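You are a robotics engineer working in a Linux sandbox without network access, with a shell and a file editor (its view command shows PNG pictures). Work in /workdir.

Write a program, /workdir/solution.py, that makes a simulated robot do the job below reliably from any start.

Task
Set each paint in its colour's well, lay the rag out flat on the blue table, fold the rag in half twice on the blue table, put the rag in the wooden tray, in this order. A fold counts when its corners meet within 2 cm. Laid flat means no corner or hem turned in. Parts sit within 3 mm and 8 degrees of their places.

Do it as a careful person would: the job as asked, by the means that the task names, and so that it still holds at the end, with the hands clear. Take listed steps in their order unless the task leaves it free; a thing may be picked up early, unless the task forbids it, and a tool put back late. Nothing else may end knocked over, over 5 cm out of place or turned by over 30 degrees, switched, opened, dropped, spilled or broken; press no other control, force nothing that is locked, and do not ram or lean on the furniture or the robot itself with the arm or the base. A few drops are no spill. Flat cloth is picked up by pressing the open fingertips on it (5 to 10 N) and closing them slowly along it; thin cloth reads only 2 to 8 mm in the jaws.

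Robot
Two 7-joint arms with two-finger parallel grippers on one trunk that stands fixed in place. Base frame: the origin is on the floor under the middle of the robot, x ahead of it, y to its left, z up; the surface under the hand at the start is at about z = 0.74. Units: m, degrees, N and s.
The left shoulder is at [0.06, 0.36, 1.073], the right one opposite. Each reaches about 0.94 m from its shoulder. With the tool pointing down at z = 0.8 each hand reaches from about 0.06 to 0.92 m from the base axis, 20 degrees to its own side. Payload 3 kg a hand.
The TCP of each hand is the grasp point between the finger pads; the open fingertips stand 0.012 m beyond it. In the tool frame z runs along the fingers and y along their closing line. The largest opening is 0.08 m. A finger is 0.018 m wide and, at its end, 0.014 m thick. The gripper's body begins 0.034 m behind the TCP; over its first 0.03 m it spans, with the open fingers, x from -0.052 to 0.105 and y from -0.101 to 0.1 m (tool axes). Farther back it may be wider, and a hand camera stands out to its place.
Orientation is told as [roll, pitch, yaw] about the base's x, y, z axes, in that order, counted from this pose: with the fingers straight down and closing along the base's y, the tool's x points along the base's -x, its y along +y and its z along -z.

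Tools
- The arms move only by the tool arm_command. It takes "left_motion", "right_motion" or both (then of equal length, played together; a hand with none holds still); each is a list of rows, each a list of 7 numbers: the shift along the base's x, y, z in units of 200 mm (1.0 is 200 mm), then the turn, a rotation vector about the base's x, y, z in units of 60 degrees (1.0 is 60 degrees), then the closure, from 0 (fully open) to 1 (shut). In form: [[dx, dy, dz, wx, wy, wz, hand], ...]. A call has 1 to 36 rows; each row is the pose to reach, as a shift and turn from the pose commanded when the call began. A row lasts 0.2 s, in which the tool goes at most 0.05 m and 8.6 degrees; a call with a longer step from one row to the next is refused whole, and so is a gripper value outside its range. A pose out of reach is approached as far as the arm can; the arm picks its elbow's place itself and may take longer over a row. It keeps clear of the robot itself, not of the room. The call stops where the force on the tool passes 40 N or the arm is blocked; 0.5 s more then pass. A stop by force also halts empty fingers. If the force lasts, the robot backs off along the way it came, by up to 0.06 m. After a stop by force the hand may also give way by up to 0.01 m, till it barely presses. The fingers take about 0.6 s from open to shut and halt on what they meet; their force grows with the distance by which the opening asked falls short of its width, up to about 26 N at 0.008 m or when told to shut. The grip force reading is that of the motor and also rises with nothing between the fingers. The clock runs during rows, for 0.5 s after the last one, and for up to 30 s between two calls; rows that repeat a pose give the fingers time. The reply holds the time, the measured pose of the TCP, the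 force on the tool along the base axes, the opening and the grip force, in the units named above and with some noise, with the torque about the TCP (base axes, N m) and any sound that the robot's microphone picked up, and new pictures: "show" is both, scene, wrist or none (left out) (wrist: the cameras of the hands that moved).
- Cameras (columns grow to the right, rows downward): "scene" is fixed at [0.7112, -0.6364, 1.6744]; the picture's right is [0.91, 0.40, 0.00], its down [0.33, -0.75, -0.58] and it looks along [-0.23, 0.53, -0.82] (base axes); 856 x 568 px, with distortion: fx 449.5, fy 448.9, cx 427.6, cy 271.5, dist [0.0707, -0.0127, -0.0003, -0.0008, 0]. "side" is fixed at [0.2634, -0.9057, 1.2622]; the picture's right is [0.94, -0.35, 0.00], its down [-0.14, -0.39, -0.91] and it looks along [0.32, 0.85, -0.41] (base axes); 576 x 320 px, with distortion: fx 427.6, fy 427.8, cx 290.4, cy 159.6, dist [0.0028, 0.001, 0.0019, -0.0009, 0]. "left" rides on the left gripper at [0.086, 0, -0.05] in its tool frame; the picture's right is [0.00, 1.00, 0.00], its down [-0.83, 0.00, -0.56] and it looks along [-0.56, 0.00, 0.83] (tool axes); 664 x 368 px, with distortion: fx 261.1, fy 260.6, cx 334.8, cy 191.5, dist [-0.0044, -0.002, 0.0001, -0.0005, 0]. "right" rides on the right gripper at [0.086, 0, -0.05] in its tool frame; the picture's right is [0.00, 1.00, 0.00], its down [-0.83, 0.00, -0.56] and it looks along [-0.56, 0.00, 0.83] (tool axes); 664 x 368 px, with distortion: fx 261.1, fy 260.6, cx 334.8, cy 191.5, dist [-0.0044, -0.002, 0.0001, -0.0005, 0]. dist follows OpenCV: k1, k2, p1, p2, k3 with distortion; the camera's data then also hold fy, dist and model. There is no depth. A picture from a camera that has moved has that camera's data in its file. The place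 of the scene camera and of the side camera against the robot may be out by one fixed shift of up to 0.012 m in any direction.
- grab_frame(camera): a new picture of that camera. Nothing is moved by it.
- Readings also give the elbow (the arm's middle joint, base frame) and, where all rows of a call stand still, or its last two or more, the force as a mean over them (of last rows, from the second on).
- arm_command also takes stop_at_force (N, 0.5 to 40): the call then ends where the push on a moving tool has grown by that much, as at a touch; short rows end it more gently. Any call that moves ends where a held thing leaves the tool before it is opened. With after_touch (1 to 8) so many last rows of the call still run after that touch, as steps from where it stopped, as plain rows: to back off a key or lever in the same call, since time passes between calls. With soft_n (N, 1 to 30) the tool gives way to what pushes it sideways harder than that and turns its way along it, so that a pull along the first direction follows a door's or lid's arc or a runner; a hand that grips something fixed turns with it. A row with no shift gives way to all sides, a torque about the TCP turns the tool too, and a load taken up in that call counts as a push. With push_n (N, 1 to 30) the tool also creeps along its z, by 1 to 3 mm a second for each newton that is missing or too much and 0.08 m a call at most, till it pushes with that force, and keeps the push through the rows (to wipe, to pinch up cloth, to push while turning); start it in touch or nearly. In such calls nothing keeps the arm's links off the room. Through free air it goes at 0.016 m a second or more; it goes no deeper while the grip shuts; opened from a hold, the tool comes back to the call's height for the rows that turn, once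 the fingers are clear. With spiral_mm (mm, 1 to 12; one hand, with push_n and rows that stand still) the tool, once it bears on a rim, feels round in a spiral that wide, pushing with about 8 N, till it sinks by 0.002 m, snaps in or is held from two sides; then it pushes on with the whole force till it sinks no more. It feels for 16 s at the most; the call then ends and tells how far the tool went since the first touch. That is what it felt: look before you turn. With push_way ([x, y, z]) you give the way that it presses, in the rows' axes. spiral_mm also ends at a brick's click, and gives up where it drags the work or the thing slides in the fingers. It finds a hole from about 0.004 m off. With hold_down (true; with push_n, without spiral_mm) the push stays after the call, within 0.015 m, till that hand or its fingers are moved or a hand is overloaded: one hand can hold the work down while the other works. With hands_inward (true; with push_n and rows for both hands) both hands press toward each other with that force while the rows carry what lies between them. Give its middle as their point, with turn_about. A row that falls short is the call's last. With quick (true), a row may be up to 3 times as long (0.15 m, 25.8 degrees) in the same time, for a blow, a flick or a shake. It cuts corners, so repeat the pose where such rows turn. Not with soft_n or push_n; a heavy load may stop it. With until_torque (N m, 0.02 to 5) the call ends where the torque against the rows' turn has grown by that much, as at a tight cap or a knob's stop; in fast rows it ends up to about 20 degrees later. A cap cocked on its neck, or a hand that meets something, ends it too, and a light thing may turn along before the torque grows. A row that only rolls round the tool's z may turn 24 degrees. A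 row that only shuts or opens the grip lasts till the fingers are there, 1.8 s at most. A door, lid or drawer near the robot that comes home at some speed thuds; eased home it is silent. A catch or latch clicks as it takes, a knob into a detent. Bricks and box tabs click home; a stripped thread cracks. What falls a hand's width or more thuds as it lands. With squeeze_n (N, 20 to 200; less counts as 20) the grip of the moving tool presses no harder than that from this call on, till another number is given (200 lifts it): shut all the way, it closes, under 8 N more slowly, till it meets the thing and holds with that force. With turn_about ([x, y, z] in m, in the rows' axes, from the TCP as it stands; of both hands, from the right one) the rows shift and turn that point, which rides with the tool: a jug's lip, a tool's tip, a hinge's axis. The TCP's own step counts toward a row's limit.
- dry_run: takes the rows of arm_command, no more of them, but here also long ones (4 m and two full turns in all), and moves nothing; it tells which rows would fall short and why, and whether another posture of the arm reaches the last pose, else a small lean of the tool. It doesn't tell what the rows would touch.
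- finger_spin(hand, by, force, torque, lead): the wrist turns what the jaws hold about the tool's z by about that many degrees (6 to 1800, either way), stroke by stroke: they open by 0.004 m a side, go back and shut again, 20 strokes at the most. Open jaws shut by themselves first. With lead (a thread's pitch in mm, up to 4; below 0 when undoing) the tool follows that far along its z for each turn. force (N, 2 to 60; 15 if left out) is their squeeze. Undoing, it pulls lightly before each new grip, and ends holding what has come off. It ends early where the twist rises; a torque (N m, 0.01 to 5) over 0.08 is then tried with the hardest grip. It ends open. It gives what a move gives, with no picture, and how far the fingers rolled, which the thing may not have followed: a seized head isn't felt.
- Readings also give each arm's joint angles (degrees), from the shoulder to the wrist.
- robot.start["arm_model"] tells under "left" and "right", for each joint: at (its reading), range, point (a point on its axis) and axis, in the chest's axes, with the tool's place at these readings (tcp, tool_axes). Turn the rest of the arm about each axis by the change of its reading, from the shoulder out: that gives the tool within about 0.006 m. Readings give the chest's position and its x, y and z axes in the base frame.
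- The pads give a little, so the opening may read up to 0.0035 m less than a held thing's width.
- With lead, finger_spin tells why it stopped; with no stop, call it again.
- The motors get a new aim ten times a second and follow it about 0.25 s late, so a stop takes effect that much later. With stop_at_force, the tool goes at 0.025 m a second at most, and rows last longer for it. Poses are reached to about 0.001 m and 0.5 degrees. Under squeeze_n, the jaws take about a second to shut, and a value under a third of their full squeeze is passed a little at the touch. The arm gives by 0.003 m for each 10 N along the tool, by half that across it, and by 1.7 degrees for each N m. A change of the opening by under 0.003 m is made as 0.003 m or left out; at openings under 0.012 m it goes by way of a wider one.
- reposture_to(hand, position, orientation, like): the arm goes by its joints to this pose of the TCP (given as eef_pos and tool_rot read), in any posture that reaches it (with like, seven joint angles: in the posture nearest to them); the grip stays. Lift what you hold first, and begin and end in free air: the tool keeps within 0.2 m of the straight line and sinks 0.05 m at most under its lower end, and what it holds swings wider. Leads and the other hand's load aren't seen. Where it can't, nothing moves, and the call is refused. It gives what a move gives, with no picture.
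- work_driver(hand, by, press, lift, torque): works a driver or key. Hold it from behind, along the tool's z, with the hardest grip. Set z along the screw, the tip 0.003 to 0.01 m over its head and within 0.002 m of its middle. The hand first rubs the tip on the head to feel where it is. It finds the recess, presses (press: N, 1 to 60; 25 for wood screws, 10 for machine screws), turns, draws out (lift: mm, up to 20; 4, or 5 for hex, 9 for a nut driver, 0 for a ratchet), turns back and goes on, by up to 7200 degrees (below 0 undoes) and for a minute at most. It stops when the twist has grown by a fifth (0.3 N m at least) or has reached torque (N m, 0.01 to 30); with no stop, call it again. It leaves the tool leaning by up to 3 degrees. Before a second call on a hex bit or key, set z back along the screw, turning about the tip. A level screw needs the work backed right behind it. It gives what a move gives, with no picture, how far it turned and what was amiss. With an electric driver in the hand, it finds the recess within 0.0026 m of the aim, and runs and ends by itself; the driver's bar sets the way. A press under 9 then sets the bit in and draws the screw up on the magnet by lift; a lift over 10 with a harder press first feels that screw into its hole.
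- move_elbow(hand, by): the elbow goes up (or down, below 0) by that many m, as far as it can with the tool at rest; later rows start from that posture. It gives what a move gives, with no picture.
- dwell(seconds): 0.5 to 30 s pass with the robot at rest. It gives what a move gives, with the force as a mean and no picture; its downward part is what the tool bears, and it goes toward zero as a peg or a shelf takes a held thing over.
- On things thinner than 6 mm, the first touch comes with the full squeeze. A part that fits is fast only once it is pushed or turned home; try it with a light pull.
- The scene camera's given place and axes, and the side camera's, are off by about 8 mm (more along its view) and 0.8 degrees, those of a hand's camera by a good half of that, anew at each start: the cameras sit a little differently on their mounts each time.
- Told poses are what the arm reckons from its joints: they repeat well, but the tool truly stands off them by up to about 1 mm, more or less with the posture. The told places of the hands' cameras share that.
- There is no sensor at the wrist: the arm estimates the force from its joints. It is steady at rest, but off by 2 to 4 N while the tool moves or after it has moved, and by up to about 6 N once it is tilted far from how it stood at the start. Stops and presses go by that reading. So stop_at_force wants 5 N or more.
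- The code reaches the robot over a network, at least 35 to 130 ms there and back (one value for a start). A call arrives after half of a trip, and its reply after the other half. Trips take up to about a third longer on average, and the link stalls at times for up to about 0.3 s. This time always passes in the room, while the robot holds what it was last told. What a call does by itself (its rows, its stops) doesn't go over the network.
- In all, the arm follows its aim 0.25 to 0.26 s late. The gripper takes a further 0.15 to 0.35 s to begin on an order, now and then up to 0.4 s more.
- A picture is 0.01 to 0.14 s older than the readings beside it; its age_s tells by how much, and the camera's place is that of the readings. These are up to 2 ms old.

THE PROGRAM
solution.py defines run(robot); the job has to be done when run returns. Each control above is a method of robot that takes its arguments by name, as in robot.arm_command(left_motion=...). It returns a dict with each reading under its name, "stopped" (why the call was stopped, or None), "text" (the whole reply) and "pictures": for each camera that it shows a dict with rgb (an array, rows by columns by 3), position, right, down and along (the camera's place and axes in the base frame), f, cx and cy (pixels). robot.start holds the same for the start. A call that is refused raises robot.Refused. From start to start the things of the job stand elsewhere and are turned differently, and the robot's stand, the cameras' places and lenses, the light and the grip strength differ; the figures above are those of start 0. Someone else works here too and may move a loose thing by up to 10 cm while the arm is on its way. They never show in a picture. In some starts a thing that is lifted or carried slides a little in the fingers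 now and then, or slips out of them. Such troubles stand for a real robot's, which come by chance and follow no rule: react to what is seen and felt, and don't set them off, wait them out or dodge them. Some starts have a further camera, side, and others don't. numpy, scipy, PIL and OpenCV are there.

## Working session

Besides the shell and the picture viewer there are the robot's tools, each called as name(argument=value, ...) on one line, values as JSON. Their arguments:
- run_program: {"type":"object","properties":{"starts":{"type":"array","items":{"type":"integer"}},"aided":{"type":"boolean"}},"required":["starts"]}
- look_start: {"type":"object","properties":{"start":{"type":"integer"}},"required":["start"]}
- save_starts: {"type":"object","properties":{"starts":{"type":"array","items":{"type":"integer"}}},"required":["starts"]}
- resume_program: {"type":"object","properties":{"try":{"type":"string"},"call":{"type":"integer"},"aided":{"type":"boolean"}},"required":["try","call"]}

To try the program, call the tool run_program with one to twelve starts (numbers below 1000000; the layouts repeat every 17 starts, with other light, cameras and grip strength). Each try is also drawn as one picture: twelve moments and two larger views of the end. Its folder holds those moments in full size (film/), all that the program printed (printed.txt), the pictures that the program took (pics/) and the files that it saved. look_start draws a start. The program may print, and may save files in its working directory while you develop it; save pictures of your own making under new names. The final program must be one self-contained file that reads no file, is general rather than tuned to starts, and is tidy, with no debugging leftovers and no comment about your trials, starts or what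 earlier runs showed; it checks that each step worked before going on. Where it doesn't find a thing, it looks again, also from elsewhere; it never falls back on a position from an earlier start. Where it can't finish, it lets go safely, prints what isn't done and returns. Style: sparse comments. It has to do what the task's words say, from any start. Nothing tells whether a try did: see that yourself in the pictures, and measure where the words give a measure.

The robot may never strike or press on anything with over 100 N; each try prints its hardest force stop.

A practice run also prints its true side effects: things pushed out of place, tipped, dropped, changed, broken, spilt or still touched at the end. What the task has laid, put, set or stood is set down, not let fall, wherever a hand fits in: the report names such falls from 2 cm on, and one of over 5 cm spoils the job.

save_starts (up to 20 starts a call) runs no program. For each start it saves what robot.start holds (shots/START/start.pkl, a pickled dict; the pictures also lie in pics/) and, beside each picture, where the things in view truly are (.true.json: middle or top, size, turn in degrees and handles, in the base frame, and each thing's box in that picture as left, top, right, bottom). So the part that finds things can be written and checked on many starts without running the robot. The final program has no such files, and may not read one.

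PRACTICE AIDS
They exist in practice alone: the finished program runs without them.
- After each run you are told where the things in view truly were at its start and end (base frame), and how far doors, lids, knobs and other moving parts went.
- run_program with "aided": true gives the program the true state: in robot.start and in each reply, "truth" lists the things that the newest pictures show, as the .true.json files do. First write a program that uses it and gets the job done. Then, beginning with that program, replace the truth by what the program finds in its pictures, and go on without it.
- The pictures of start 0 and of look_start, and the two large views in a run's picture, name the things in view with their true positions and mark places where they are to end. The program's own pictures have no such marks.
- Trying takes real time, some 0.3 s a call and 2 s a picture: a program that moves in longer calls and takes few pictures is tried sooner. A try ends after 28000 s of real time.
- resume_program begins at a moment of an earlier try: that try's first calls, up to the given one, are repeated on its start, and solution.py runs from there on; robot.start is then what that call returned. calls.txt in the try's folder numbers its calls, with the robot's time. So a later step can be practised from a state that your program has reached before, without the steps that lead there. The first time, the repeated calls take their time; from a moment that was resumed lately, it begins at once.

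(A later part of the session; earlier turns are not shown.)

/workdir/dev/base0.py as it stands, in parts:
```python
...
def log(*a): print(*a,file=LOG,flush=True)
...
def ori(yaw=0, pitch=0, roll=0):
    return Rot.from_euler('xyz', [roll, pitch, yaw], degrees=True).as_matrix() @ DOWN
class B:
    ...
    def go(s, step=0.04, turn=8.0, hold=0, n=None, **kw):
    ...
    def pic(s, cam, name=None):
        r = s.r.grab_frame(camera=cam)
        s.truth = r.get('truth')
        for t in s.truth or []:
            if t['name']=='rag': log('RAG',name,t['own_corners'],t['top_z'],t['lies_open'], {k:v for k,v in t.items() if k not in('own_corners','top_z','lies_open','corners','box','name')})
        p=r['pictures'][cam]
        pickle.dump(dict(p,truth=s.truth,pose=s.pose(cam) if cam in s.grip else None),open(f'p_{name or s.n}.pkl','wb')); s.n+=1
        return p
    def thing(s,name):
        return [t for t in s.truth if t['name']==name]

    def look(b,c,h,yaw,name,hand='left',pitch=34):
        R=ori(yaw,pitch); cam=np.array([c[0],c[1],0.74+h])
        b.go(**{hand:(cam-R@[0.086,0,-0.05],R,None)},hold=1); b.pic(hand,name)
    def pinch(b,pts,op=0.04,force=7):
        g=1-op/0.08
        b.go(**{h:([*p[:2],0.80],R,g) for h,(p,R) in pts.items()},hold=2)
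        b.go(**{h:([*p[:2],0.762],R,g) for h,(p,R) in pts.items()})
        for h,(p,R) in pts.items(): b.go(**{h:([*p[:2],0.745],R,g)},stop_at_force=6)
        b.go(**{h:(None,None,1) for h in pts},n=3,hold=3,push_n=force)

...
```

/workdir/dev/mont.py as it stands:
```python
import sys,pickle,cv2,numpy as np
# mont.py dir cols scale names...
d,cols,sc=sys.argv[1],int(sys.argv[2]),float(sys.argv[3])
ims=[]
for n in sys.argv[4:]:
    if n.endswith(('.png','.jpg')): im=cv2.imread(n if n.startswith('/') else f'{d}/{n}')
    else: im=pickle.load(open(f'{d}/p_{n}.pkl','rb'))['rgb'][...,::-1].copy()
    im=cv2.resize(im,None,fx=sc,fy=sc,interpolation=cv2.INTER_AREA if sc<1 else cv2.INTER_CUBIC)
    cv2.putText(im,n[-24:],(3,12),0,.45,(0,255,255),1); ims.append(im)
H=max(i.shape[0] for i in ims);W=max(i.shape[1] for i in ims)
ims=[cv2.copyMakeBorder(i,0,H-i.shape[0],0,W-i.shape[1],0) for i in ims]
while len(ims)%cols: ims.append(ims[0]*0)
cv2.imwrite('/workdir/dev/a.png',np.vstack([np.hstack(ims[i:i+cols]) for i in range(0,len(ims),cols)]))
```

View /workdir/dev/a.png

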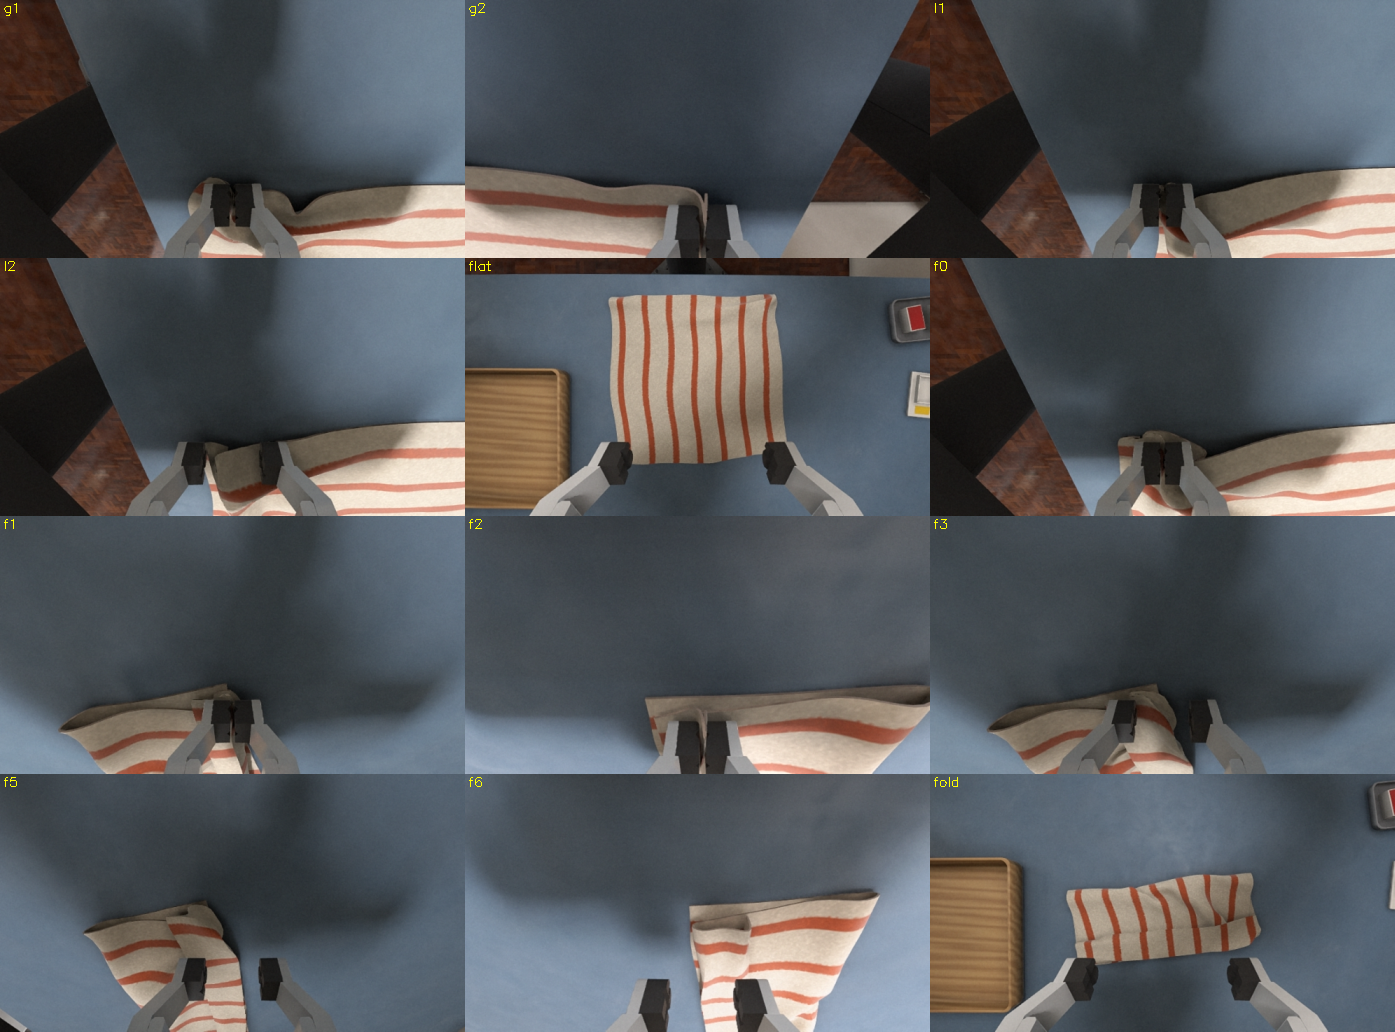

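```bash
cd /workdir; cat runs/004_start10/calls.txt | sed -n 50,66p | tr '\n' ';'; grep -B3 'RAG flat' runs/004_start10/log.txt | cut -c1-100
cat > dev/e4.py <<'E'
def run(robot):
    b=B(robot); b.pic('left')
    def rag(): return np.array(b.thing('rag')[0]['own_corners'])[:,:2]
    def fold(L,Rr,op,tilt,half,name,lay):
        d=L-Rr; w=np.linalg.norm(d); d/=w; yaw=np.degrees(np.arctan2(d[1],d[0]))-90
        RL,RR=ori(yaw-90,-tilt),ori(yaw+90,-tilt)
        b.go(left=([*(L+d*.03),0.88],RL,0.5),right=([*(Rr-d*.03),0.88],RR,0.5))
        b.pinch({'left':(L,RL),'right':(Rr,RR)},op=op)
        b.pic('left',name+'a');b.pic('right',name+'b')
        n=np.array([d[1],-d[0]])
        def path(P,**k): b.go(left=[([*(L+n*s),z],None,None) for s,z in P],right=[([*(Rr+n*s),z],None,None) for s,z in P],**k)
        path([(0,0.755+half)],step=0.02,hold=3)
        b.pic('left',name+'c');b.pic('side',name+'d')
        path([(lay*s,0.757+z*half) for s,z in ((0.25,0.85),(0.7,0.45),(1.0,0.12),(1.15,0.02))],step=0.02,hold=2)
        b.pic('left',name+'e')
        b.go(left=(None,None,0.7),right=(None,None,0.7),n=1,hold=1)
        b.go(left=(b.cmd['left'][0]+[0,0,.07],None,None),right=(b.cmd['right'][0]+[0,0,.07],None,None),step=0.015)
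        b.pic('left',name+'f');b.pic('right',name+'g')
        b.go(right=([0.45,-0.3,1.0],None,None),left=([0.45,0.25,1.0],None,None))
        b.look(rag().mean(0),0.3,0,name+'h')
    c=rag()
    L=(c[0]+c[3])/2;Rr=(c[1]+c[2])/2;d=(L-Rr)/np.linalg.norm(L-Rr)
    fold(L-d*0.016,Rr+d*0.016,0.04,0,0.15,'f',0.15)
E
cat dev/base0.py dev/e4.py > solution.py
```

```text
50 102.0 s arm_command;51 102.0 s grab_frame;52 105.0 s arm_command;53 105.1 s grab_frame;54 107.1 s arm_command;55 110.9 s arm_command;56 112.9 s arm_command;57 112.9 s grab_frame;58 115.9 s arm_command;59 117.3 s arm_command;60 118.2 s arm_command;61 119.4 s arm_command;62 120.6 s arm_command;63 128.0 s arm_command;64 128.1 s grab_frame;65 132.6 s arm_command;66 132.7 s grab_frame;     rag [[0.399, 0.191, 0.741], [0.39, -0.107, 0.742], [0.696, -0.096, 0.741], [0.676, 0.22, 0.741]
l t=112.9 2s [0.6035 0.0507 0.9777] F=[-1.8, -1.5, 0.8] gap=0.08 gf=0.2 
     rag [[0.399, 0.191, 0.741], [0.39, -0.107, 0.742], [0.696, -0.096, 0.741], [0.676, 0.22, 0.741]
RAG flat [[0.399, 0.191, 0.741], [0.39, -0.107, 0.742], [0.696, -0.096, 0.741], [0.676, 0.22, 0.741]
```

resume_program(try="runs/004_start10", call=57, aided=true)

```text
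start 10: the program ran to its end; ended at 145 s after 21 calls; force stops 0; side effects: cloth tray was pushed out of place; picture: runs/005_start10/film.png
truly, at the start (base frame, m): enamel palette middle [0.577, 0.557, 0.745], turned 84.0 degrees; paint pan middle [0.419, 0.531, 0.751], turned -83.0 degrees; paint pan middle [0.43, 0.439, 0.751], turned -78.0 degrees; paint pan middle [0.408, 0.623, 0.751], turned -88.0 degrees; paint pan middle [0.414, 0.577, 0.751], turned -78.0 degrees; paint pan middle [0.425, 0.485, 0.751], turned -88.0 degrees; rag middle [0.567, 0.244, 0.75], its own corners [[0.426, 0.344, 0.741], [0.429, 0.17, 0.744], [0.714, 0.123, 0.741], [0.704, 0.335, 0.741]], 59% lying open; blue table top [0.695, 0.24, 0.74], turned 90.0 degrees; cloth tray top [0.636, -0.047, 0.745], turned -86.0 degrees; wooden tray middle [0.636, -0.047, 0.755], turned -86.0 degrees; grey paint tray middle [0.419, 0.531, 0.745], turned -83.0 degrees
truly, at the end (base frame, m): enamel palette middle [0.577, 0.557, 0.745], turned 84.0 degrees; paint pan middle [0.419, 0.531, 0.751], turned -83.0 degrees; paint pan middle [0.43, 0.439, 0.751], turned -78.0 degrees; paint pan middle [0.408, 0.623, 0.751], turned -88.0 degrees; paint pan middle [0.414, 0.577, 0.751], turned -78.0 degrees; paint pan middle [0.425, 0.485, 0.751], turned -88.0 degrees; rag middle [0.648, 0.055, 0.743], its own corners [[0.555, 0.207, 0.746], [0.577, -0.105, 0.742], [0.579, -0.096, 0.741], [0.6, 0.222, 0.741]], 52% lying open; blue table top [0.695, 0.24, 0.74], turned 90.0 degrees; cloth tray top [0.644, -0.302, 0.745], turned -90.0 degrees; wooden tray middle [0.644, -0.302, 0.755], turned -90.0 degrees
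```

```bash
cd /workdir; cat > dev/lg.sh <<'E'
#!/bin/bash
d=$(ls -d /workdir/runs/*_start* | tail -1); d=${1:-$d}
grep -v '^     rag' $d/log.txt | grep -v 'gap=0.0[2-8]' | sed 's/ {.*//; s/0\.\([0-9]\{3\}\)/\1/g' | uniq -f2 | cut -c1-150
E
chmod +x dev/lg.sh; dev/lg.sh; python3 dev/mont.py runs/005_start10 3 0.7 fa fb fc fd fe ff fg fh
```

```text
RAG None [[399, 191, 741], [0.39, -107, 742], [696, -096, 741], [676, 0.22, 741]] 761 0.96
l t=129.1 26s [5386 1883 7539] F=[1.0, 0.7, 7.1] gap=0026 gf=19.7 
r t=129.1 26s [ 543  -0859  7539] F=[0.5, 2.4, 7.6] gap=0035 gf=1.9 
RAG fa [[386, 201, 748], [407, -0.11, 742], [681, -0.1, 741], [0.66, 219, 741]] 759 0.91
l t=132.0 12s [5376 1898 9017] F=[-1.2, -0.8, -0.6] gap=0026 gf=19.8 
r t=132.0 12s [ 5419 -0858  901 ] F=[1.1, 0.5, -1.1] gap=0026 gf=19.9 
RAG fc [[511, 203, 741], [542, -105, 752], [543, -098, 746], [544, 215, 764]] 903 0.1
RAG fd [[511, 203, 741], [542, -105, 752], [543, -098, 746], [542, 215, 764]] 903 0.1
l t=135.9 17s [7099 1931 7573] F=[0.1, 0.2, 1.7] gap=0026 gf=20.1 
r t=135.9 17s [ 7147 -0824  7571] F=[0.6, 1.1, 1.5] gap=0026 gf=20.3 
RAG fe [[555, 207, 746], [577, -105, 742], [579, -096, 741], [0.6, 223, 741]] 0.76 0.49
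RAG ff [[555, 207, 746], [577, -105, 742], [579, -096, 741], [0.6, 222, 741]] 766 0.52
```

View /workdir/dev/a.png

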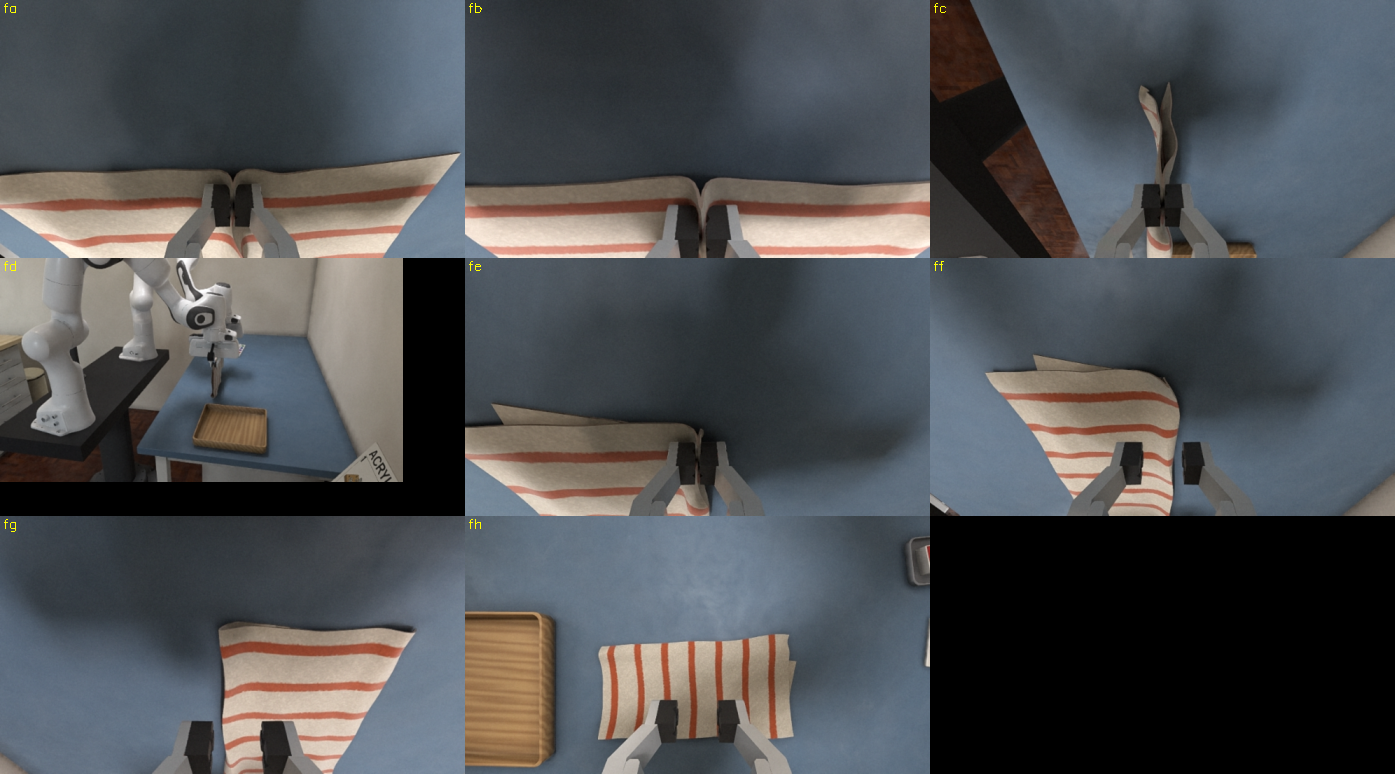

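```bash
cd /workdir; python3 - <<'E'
s=open('dev/e4.py').read()
s=s.replace("L=(c[0]+c[3])/2;","L=(c[0]+c[3])/2-[0.012,0];")
s=s.replace("b.look(rag().mean(0),0.3,0,name+'h')","b.go(left=(None,None,0),n=1);b.look(rag().mean(0)+[0.07,0],0.3,0,name+'h')")
s+='''
    c=rag()
    L=(c[0]+c[3])/2;Rr=(c[1]+c[2])/2;d=(L-Rr)/np.linalg.norm(L-Rr);n=np.array([d[1],-d[0]])
    P=(L+Rr)/2+n*0.068; yaw=np.degrees(np.arctan2(d[1],d[0]))-90
    b.go(left=([*P,0.88],ori(yaw),0.4))
    b.pinch({'left':(P,ori(yaw))},op=0.045)
    b.pic('left','sa')
    def path(Q,**k): b.go(left=[([*(P+d*s),z],None,None) for s,z in Q],**k)
    path([(0,0.755+0.16)],step=0.02,hold=3)
    b.pic('left','sb');b.pic('side','sc')
    path([(-0.16*s,0.76+z*0.16) for s,z in ((0.25,0.85),(0.7,0.45),(1.0,0.12),(1.15,0.02))],step=0.02,hold=2)
    b.pic('left','sd')
    b.go(left=(None,None,0.65),n=1,hold=1)
    b.go(left=(b.cmd['left'][0]+[0,0,.07],None,None),step=0.015)
    b.go(left=(b.cmd['left'][0]+[0,0,.1],None,0))
    b.look(rag().mean(0)+[0.07,0],0.25,0,'se')
'''
open('dev/e5.py','w').write(s)
E
cat dev/base0.py dev/e5.py > solution.py
```

```text
(no output)
```

resume_program(try="runs/004_start10", call=57, aided=true)

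```text
start 10: the program ran to its end; ended at 168 s after 38 calls; force stops 0; side effects: cloth tray was pushed out of place; picture: runs/006_start10/film.png
truly, at the start (base frame, m): enamel palette middle [0.577, 0.557, 0.745], turned 84.0 degrees; paint pan middle [0.419, 0.531, 0.751], turned -83.0 degrees; paint pan middle [0.43, 0.439, 0.751], turned -78.0 degrees; paint pan middle [0.408, 0.623, 0.751], turned -88.0 degrees; paint pan middle [0.414, 0.577, 0.751], turned -78.0 degrees; paint pan middle [0.425, 0.485, 0.751], turned -88.0 degrees; rag middle [0.567, 0.244, 0.75], its own corners [[0.426, 0.344, 0.741], [0.429, 0.17, 0.744], [0.714, 0.123, 0.741], [0.704, 0.335, 0.741]], 59% lying open; blue table top [0.695, 0.24, 0.74], turned 90.0 degrees; cloth tray top [0.636, -0.047, 0.745], turned -86.0 degrees; wooden tray middle [0.636, -0.047, 0.755], turned -86.0 degrees; grey paint tray middle [0.419, 0.531, 0.745], turned -83.0 degrees
truly, at the end (base frame, m): enamel palette middle [0.577, 0.557, 0.745], turned 84.0 degrees; paint pan middle [0.419, 0.531, 0.751], turned -83.0 degrees; paint pan middle [0.43, 0.439, 0.751], turned -78.0 degrees; paint pan middle [0.408, 0.623, 0.751], turned -88.0 degrees; paint pan middle [0.414, 0.577, 0.751], turned -78.0 degrees; paint pan middle [0.425, 0.485, 0.751], turned -88.0 degrees; rag middle [0.686, -0.056, 0.757], its own corners [[0.557, -0.026, 0.741], [0.639, -0.068, 0.741], [0.683, -0.073, 0.741], [0.678, 0.047, 0.741]], 25% lying open; blue table top [0.695, 0.24, 0.74], turned 90.0 degrees; cloth tray top [0.644, -0.302, 0.745], turned -90.0 degrees; wooden tray middle [0.644, -0.302, 0.755], turned -90.0 degrees
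```

```bash
cd /workdir; dev/lg.sh; python3 dev/mont.py runs/006_start10 3 0.7 fc fh sa sb sc sd se
```

```text
RAG None [[399, 191, 741], [0.39, -107, 742], [696, -096, 741], [676, 0.22, 741]] 761 0.96
l t=128.7 18s [5266 1885 7537] F=[-0.2, -2.7, 6.7] gap=0048 gf=1.8 
r t=128.7 18s [ 542  -0855  7538] F=[0.0, 0.7, 8.1] gap=0026 gf=20.4 
RAG fa [[0.39, 204, 748], [406, -107, 742], [681, -102, 741], [667, 217, 741]] 755 0.91
l t=130.1 3s [5266 1897 8065] F=[0.5, -1.2, -0.3] gap=0.0 gf=15.7 stopped in row 4 
r t=130.1 3s [ 5419 -0864  8056] F=[0.7, 0.9, 0.2] gap=0026 gf=20.0 stopped in row 4 
RAG fc [[381, 186, 747], [427, -122, 741], [665, -116, 741], [675, 202, 741]] 807 0.87
l t=134.5 9s [6982 1993 7603] F=[1.1, -0.8, 0.9] gap=0.0 gf=16.0 
r t=134.5 9s [ 7139 -076   0.76  ] F=[0.6, 0.0, 0.9] gap=0026 gf=20.2 
RAG fe [[425, 054, 747], [611, -116, 741], [641, -139, 741], [677, 168, 741]] 785 0.56
RAG ff [[425, 054, 747], [611, -116, 741], [643, -141, 741], [677, 168, 741]] 786 0.57
   TEXT ['left hand out of reach, approached as far as the arm can: row 11 (row 11: the arm is stretched; short by 021 m and 5.0 degrees)']
RAG fh [[425, 054, 747], [611, -116, 741], [643, -141, 741], [677, 168, 741]] 786 0.57
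l t=155.8 14s [6193 0468 7559] F=[-1.0, -1.2, 8.3] gap=0022 gf=20.1 
RAG sa [[428, 0.06, 746], [608, -113, 741], [635, -128, 741], [674, 172, 741]] 785 0.52
l t=158.9 13s [6532 0131 9116] F=[1.0, -1.1, -0.3] gap=0022 gf=20.2 
RAG sb [[583, 047, 741], [647, -059, 741], [672, -059, 741], [653, 086, 741]] 912 0.2
RAG sc [[583, 046, 741], [647, -059, 741], [672, -059, 741], [653, 086, 741]] 912 0.2
l t=162.1 11s [ 6964 -1276  7894] F=[0.3, -0.7, 0.7] gap=0022 gf=19.5 
   TEXT ['left hand out of reach, approached as far as the arm can: row 12 (row 12: the arm is stretched; short by 019 m and 0.0 degrees)']
RAG sd [[556, -026, 741], [639, -069, 741], [683, -073, 741], [678, 047, 741]] 0.79 0.25
   TEXT ['left hand out of reach, approached as far as the arm can: row 1 (row 1: the arm is stretched; short by 028 m and 8.0 degrees)']
RAG se [[557, -026, 741], [639, -068, 741], [683, -073, 741], [678, 047, 741]] 784 0.25
```

View /workdir/dev/a.png

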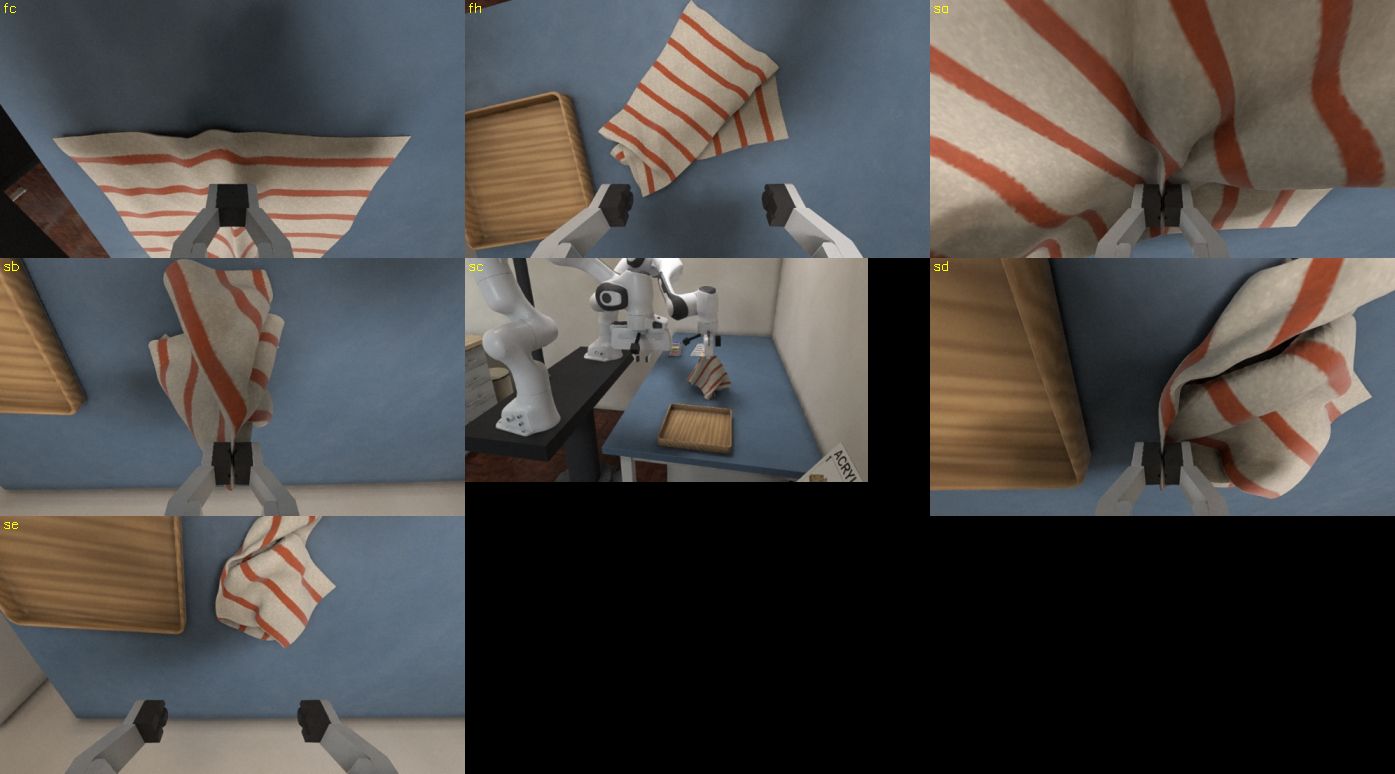

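```bash
cd /workdir; python3 - <<'E'
s=open('dev/base0.py').read()
s=s.replace("b.go(**{h:(None,None,1) for h in pts},n=3,hold=3,push_n=force)","""if shift is None: b.go(**{h:(None,None,1) for h in pts},n=1,hold=3,push_n=force,squeeze_n=26)
        else:
            b.go(**{h:(b.cmd[h][0]+[*shift,0],None,0.84) for h in pts},n=max(2,int((op-0.0128)/0.004)),push_n=force)
            b.go(**{h:(None,None,1) for h in pts},n=1,hold=3,push_n=force,squeeze_n=26)
        b.go(**{h:(b.cmd[h][0]+[0,0,0.004],None,1) for h in pts},n=1,hold=3)""").replace("force=7):","force=7,shift=None):")
open('dev/base0.py','w').write(s)
s=open('dev/e5.py').read()
s=s[:s.index("    c=rag()\n    L=(c[0]+c[3])/2;Rr=(c[1]+c[2])/2;d=(L-Rr)/np.linalg.norm(L-Rr);n=")]
s=s.replace("fold(L-d*0.016,Rr+d*0.016,0.04,0,0.15,'f',0.15)","fold(L-d*0.016,Rr+d*0.016,0.045,0,0.15,'f',0.15)")
s=s.replace("path([(lay*s,0.757+z*half) for s,z in ((0.25,0.85),","path([(lay*s-0.1,0.757+z*half) for s,z in ((0,1.07),(0.25,0.85),")
s=s.replace("path([(0,0.755+half)],","path([(0,0.765+half)],")
open('dev/e6a.py','w').write(s)
open('dev/e6.py','w').write(s+'''
    c=rag()
    L=(c[0]+c[3])/2;Rr=(c[1]+c[2])/2;d=(L-Rr)/np.linalg.norm(L-Rr);n=np.array([d[1],-d[0]])
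    P=L+n*0.065-d*0.02; yaw=np.degrees(np.arctan2(d[1],d[0]))-90
    b.go(left=([*P,0.88],ori(yaw),0.4))
    b.pinch({'left':(P,ori(yaw))},op=0.05)
    b.pic('left','sa')
    def path(Q,**k): b.go(left=[([*(P+d*s),z],None,None) for s,z in Q],**k)
    path([(-0.03,0.85),(-0.05,1.0),(0,1.07)],step=0.025,hold=3)
    b.pic('left','sb');b.pic('side','sc');b.pic('scene','sc2')
    path([(-0.02,1.04),(-0.10,0.95),(-0.17,0.89)],step=0.02,hold=2)
    b.pic('left','sd')
    path([(-0.1,0.85),(-0.04,0.79),(-0.01,0.76)],step=0.02,hold=2)
    b.pic('left','se')
    b.go(left=(None,None,0.5),n=1,hold=1)
    b.go(left=(b.cmd['left'][0]+[0,0,.07],None,None),step=0.015)
    b.go(left=(b.cmd['left'][0]+[0,0,.1],None,0))
    b.look(rag().mean(0)+[0.07,0],0.25,0,'sf')
''')
E
cat dev/base0.py dev/e6.py > solution.py
```

```text
(no output)
```

resume_program(try="runs/004_start10", call=57, aided=true)

```text
start 10: the program ran to its end; ended at 172 s after 43 calls; force stops 0; side effects: cloth tray was pushed out of place; picture: runs/007_start10/film.png
truly, at the start (base frame, m): enamel palette middle [0.577, 0.557, 0.745], turned 84.0 degrees; paint pan middle [0.419, 0.531, 0.751], turned -83.0 degrees; paint pan middle [0.43, 0.439, 0.751], turned -78.0 degrees; paint pan middle [0.408, 0.623, 0.751], turned -88.0 degrees; paint pan middle [0.414, 0.577, 0.751], turned -78.0 degrees; paint pan middle [0.425, 0.485, 0.751], turned -88.0 degrees; rag middle [0.567, 0.244, 0.75], its own corners [[0.426, 0.344, 0.741], [0.429, 0.17, 0.744], [0.714, 0.123, 0.741], [0.704, 0.335, 0.741]], 59% lying open; blue table top [0.695, 0.24, 0.74], turned 90.0 degrees; cloth tray top [0.636, -0.047, 0.745], turned -86.0 degrees; wooden tray middle [0.636, -0.047, 0.755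], turned -86.0 degrees; grey paint tray middle [0.419, 0.531, 0.745], turned -83.0 degrees
truly, at the end (base frame, m): enamel palette middle [0.577, 0.557, 0.745], turned 84.0 degrees; paint pan middle [0.419, 0.531, 0.751], turned -83.0 degrees; paint pan middle [0.43, 0.439, 0.751], turned -78.0 degrees; paint pan middle [0.408, 0.623, 0.751], turned -88.0 degrees; paint pan middle [0.414, 0.577, 0.751], turned -78.0 degrees; paint pan middle [0.425, 0.485, 0.751], turned -88.0 degrees; rag middle [0.558, 0.165, 0.754], its own corners [[0.488, 0.191, 0.75], [0.53, 0.185, 0.742], [0.541, 0.205, 0.743], [0.64, 0.146, 0.747]], 23% lying open; blue table top [0.695, 0.24, 0.74], turned 90.0 degrees; cloth tray top [0.644, -0.302, 0.745], turned -90.0 degrees; wooden tray middle [0.644, -0.302, 0.755], turned -90.0 degrees
```

```bash
cd /workdir; dev/lg.sh; python3 dev/mont.py runs/007_start10 3 0.7 fc fh sa sb sc sd se sf
```

```text
RAG None [[399, 191, 741], [0.39, -107, 742], [696, -096, 741], [676, 0.22, 741]] 761 0.96
l t=123.9 10s [527  1884 7538] F=[-2.3, -0.9, 7.9] gap=0029 gf=20.3 
r t=123.9 10s [ 5426 -0856  754 ] F=[1.3, 0.6, 6.3] gap=0026 gf=20.3 
l t=125.3 4s [5261 1888 7555] F=[-0.7, -0.8, 1.6] gap=0026 gf=19.2 
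r t=125.3 4s [ 5422 -0858  7545] F=[-0.1, 1.0, -0.5] gap=0026 gf=19.7 
RAG fa [[393, 206, 747], [0.41, -107, 742], [681, -096, 741], [643, 218, 741]] 757 0.86
l t=128.2 10s [5257 1895 9121] F=[0.8, -1.7, -0.9] gap=0026 gf=19.4 
r t=128.2 10s [ 5414 -086   9118] F=[0.8, 1.4, -1.3] gap=0026 gf=19.6 
RAG fc [[527, 213, 763], [544, -097, 762], [545, -097, 757], [556, 199, 0.78]] 913 0.12
RAG fd [[524, 213, 762], [543, -097, 762], [544, -098, 757], [552, 0.2, 0.78]] 913 0.11
l t=133.4 16s [5984 1937 758 ] F=[-1.4, -2.0, 2.4] gap=0026 gf=19.3 
r t=133.4 16s [ 6137 -0815  7572] F=[0.1, 1.9, 1.4] gap=0026 gf=19.9 
RAG fe [[0.46, 213, 745], [476, -102, 742], [0.48, -099, 742], [497, 218, 741]] 759 0.48
RAG ff [[455, 205, 742], [476, -102, 742], [0.48, -099, 743], [497, 217, 741]] 757 0.5
l t=152.8 7s [5413 1914 7541] F=[0.9, -0.7, 5.8] gap=0029 gf=20.3 
l t=154.2 4s [5406 1916 7558] F=[0.0, 0.4, 0.2] gap=0029 gf=20.3 
RAG sa [[461, 0.22, 741], [478, -0.09, 742], [481, -087, 742], [505, 223, 741]] 759 0.5
l t=158.4 10s [5401 191  1.068 ] F=[0.3, -1.1, 0.5] gap=0029 gf=20.2 
RAG sb [[466, 0.2, 1.051], [509, 172, 767], [537, 185, 742], [0.63, 166, 906]] 1.071 0.12
RAG sc [[467, 205, 1.051], [0.5, 179, 767], [537, 185, 741], [626, 164, 906]] 1.071 0.13
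RAG sc2 [[468, 0.21, 1.052], [494, 184, 768], [537, 185, 741], [625, 162, 907]] 1.071 0.13
l t=162.5 10s [5416 0217 8875] F=[0.2, -0.5, 0.2] gap=0029 gf=19.9 
RAG sd [[0.48, 065, 868], [504, 156, 741], [538, 186, 743], [0.64, 111, 0.75]] 891 0.27
l t=166.1 12s [5408 1809 7583] F=[-0.6, -1.0, 2.3] gap=0029 gf=19.2 
RAG se [[489, 183, 751], [525, 176, 741], [0.54, 195, 741], [638, 134, 753]] 787 0.21
RAG sf [[488, 191, 0.75], [0.53, 185, 742], [541, 205, 743], [0.64, 146, 747]] 787 0.23
```

View /workdir/dev/a.png

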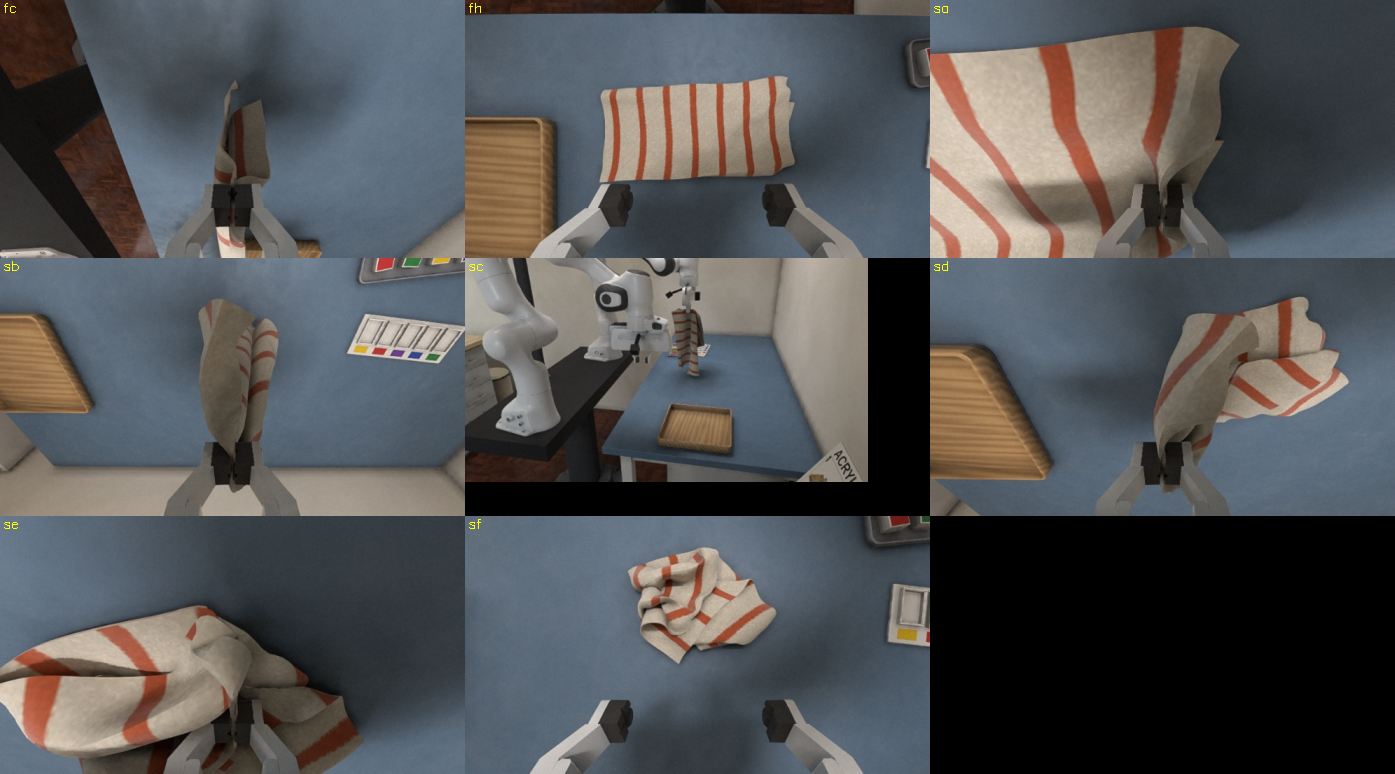

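```bash
cd /workdir; cat >> dev/base0.py <<'E'
    def cs(b):
        b.pic('scene'); return np.array(b.thing('rag')[0]['own_corners'])[:,:2]
    def rel(b,dz,g=None,hands=('left','right'),**k):
        b.go(**{h:(b.cmd[h][0]+dz,None,g) for h in hands},**k)
E
cat > dev/e7.py <<'E'
def run(robot):
    b=B(robot); c=b.cs()
    L=c[3]+[-0.018,-0.012]; Rr=c[2]+[-0.018,0.012]
    b.go(left=([*L,0.88],ori(-90),0.5),right=([*Rr,0.88],ori(90),0.5))
    b.pinch({'left':(L,ori(-90)),'right':(Rr,ori(90))},op=0.044)
    b.pic('left','g1');b.pic('right','g2')
    w=np.linalg.norm(L-Rr); y=0.03
    def path(P,w,**k): b.go(left=[([x,y+w/2,z],None,None) for x,z in P],right=[([x,y-w/2,z],None,None) for x,z in P],**k)
    path([(0.62,0.85),(0.5,1.0),(0.38,1.08)],w-0.005,hold=5)
    path([(0.38,1.08)],w,hold=3)
    b.pic('left','h1');b.pic('side','h2')
    path([(0.38,1.05),(0.47,0.94),(0.60,0.82),(0.67,0.775),(0.70,0.758)],w,step=0.025,hold=2)
    b.pic('left','l1')
    b.go(left=(None,None,0.4),right=(None,None,0.4),n=1,hold=1)
    b.pic('left','l2');b.pic('right','l3')
    b.rel([0,0,.08],step=0.02);b.pic('left','l4');b.pic('right','l5')
    b.go(right=([0.45,-0.3,1.0],None,0),left=([0.45,0.25,1.0],None,0))
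    b.look([0.56,0.05],0.33,0,'flat')
    c=b.cs()
    L=(c[0]+c[3])/2;Rr=(c[1]+c[2])/2;d=(L-Rr)/np.linalg.norm(L-Rr); L=L-d*0.014;Rr=Rr+d*0.014
    yaw=np.degrees(np.arctan2(d[1],d[0]))-90; RL,RR=ori(yaw-90),ori(yaw+90)
    b.go(left=([*L,0.88],RL,0.5),right=([*Rr,0.88],RR,0.5))
    b.pinch({'left':(L,RL),'right':(Rr,RR)},op=0.044)
    b.pic('left','fa');b.pic('right','fb')
    def path(P,**k): b.go(left=[([L[0]+s,L[1],z],None,None) for s,z in P],right=[([Rr[0]+s,Rr[1],z],None,None) for s,z in P],**k)
    path([(0,0.92)],step=0.02,hold=3);b.pic('left','fc');b.pic('right','fd')
    path([(-0.1,0.92),(-0.06,0.885),(0.0,0.825),(0.05,0.775),(0.07,0.759)],step=0.02,hold=2)
    b.go(left=(None,None,0.5),right=(None,None,0.5),n=1,hold=1)
    b.rel([0,0,.08],step=0.02)
    b.go(right=([0.45,-0.3,1.0],None,0),left=([0.45,0.25,1.0],None,0))
    b.look([0.54,0.05],0.28,0,'fold')
E
cat dev/base0.py dev/e7.py > solution.py
```

```text
(no output)
```

resume_program(try="runs/004_start10", call=57, aided=true)

```text
start 10: the program ran to its end; ended at 181 s after 44 calls; force stops 0; side effects: cloth tray was pushed out of place; picture: runs/008_start10/film.png
truly, at the start (base frame, m): enamel palette middle [0.577, 0.557, 0.745], turned 84.0 degrees; paint pan middle [0.419, 0.531, 0.751], turned -83.0 degrees; paint pan middle [0.43, 0.439, 0.751], turned -78.0 degrees; paint pan middle [0.408, 0.623, 0.751], turned -88.0 degrees; paint pan middle [0.414, 0.577, 0.751], turned -78.0 degrees; paint pan middle [0.425, 0.485, 0.751], turned -88.0 degrees; rag middle [0.567, 0.244, 0.75], its own corners [[0.426, 0.344, 0.741], [0.429, 0.17, 0.744], [0.714, 0.123, 0.741], [0.704, 0.335, 0.741]], 59% lying open; blue table top [0.695, 0.24, 0.74], turned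 90.0 degrees; cloth tray top [0.636, -0.047, 0.745], turned -86.0 degrees; wooden tray middle [0.636, -0.047, 0.755], turned -86.0 degrees; grey paint tray middle [0.419, 0.531, 0.745], turned -83.0 degrees
truly, at the end (base frame, m): enamel palette middle [0.577, 0.557, 0.745], turned 84.0 degrees; paint pan middle [0.419, 0.531, 0.751], turned -83.0 degrees; paint pan middle [0.43, 0.439, 0.751], turned -78.0 degrees; paint pan middle [0.408, 0.623, 0.751], turned -88.0 degrees; paint pan middle [0.414, 0.577, 0.751], turned -78.0 degrees; paint pan middle [0.425, 0.485, 0.751], turned -88.0 degrees; rag middle [0.567, 0.035, 0.743], its own corners [[0.514, 0.206, 0.746], [0.495, -0.105, 0.745], [0.495, -0.128, 0.743], [0.497, 0.187, 0.748]], 52% lying open; blue table top [0.695, 0.24, 0.74], turned 90.0 degrees; cloth tray top [0.644, -0.302, 0.745], turned -90.0 degrees; wooden tray middle [0.644, -0.302, 0.755], turned -90.0 degrees
```

```bash
cd /workdir; dev/lg.sh; python3 dev/mont.py runs/008_start10 3 0.7 g1 g2 l2 l3 l4 l5 flat fa fb fc fd fold
```

```text
RAG None [[399, 191, 741], [0.39, -107, 742], [696, -096, 741], [676, 0.22, 741]] 761 0.96
l t=123.7 7s [6581 2071 7538] F=[-1.3, 0.6, 7.9] gap=0026 gf=20.4 
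r t=123.7 7s [ 6788 -0835  7542] F=[-1.1, -1.4, 6.8] gap=0026 gf=20.2 
l t=125.0 4s [6577 2074 755 ] F=[0.8, -0.2, 0.2] gap=0026 gf=19.9 
r t=125.0 4s [ 6782 -0842  7544] F=[0.1, -0.4, 0.9] gap=0026 gf=19.8 
RAG g1 [[386, 0.2, 744], [0.4, -108, 742], [679, -095, 741], [658, 216, 742]] 757 0.94
l t=129.2 12s [3795 1743 1.0773] F=[0.6, -0.9, -0.5] gap=0026 gf=19.4 
r t=129.2 12s [ 3794 -1144  1.0764] F=[1.0, -0.5, -0.1] gap=0026 gf=20.2 
l t=130.6 4s [3798 1766 1.0773] F=[0.3, -1.2, -0.6] gap=0026 gf=20.4 
r t=130.6 4s [ 3793 -1167  1.0765] F=[1.0, 0.0, -0.9] gap=0026 gf=19.9 
RAG h1 [[383, 0.19, 784], [377, -119, 0.78], [0.38, -127, 1.063], [0.38, 184, 1.065]] 1.08 0.12
RAG h2 [[384, 0.19, 784], [379, -119, 0.78], [0.38, -127, 1.063], [0.38, 184, 1.065]] 1.08 0.12
l t=136.1 18s [6998 1768 7552] F=[-0.3, 0.6, 1.6] gap=0026 gf=19.6 
r t=136.1 18s [ 6993 -1173  7548] F=[0.1, 0.1, 1.2] gap=0026 gf=20.0 
RAG l1 [[417, 193, 748], [413, -119, 741], [0.7, -128, 741], [0.7, 185, 743]] 758 0.96
RAG l2 [[417, 194, 749], [414, -118, 742], [706, -134, 741], [0.71, 184, 741]] 756 0.98
RAG l4 [[417, 194, 749], [414, -118, 742], [714, -132, 741], [0.71, 184, 741]] 756 0.99
l t=161.4 20s [5632 175  755 ] F=[1.3, -2.4, 6.0] gap=0026 gf=8.6 
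r t=161.4 20s [ 5633 -1113  7541] F=[1.5, 1.8, 6.1] gap=0026 gf=19.0 
l t=162.8 4s [5626 1751 7557] F=[0.5, -2.5, 0.8] gap=0026 gf=9.0 
r t=162.8 4s [ 5627 -112   7552] F=[2.6, 2.2, -1.4] gap=0026 gf=18.9 
RAG fa [[459, 209, 747], [429, -103, 742], [699, -133, 741], [713, 186, 741]] 758 0.87
l t=165.9 10s [5631 1752 916 ] F=[-0.2, -1.6, 0.5] gap=0026 gf=7.8 
r t=165.9 10s [ 5635 -1114  9168] F=[0.8, 0.9, -1.1] gap=0026 gf=19.9 
RAG fc [[577, 203, 788], [562, -108, 0.77], [0.56, -129, 765], [574, 188, 771]] 919 0.11
RAG fd [[0.58, 203, 789], [565, -108, 0.77], [563, -129, 764], [0.57, 188, 771]] 919 0.11
l t=170.9 18s [6327 1752 7562] F=[-0.6, -2.4, 3.1] gap=0026 gf=8.4 
r t=170.9 18s [ 6341 -1116  7561] F=[-0.2, 1.4, -0.5] gap=0026 gf=19.4 
RAG fold [[514, 206, 746], [495, -105, 745], [495, -128, 743], [497, 187, 748]] 759 0.52
```

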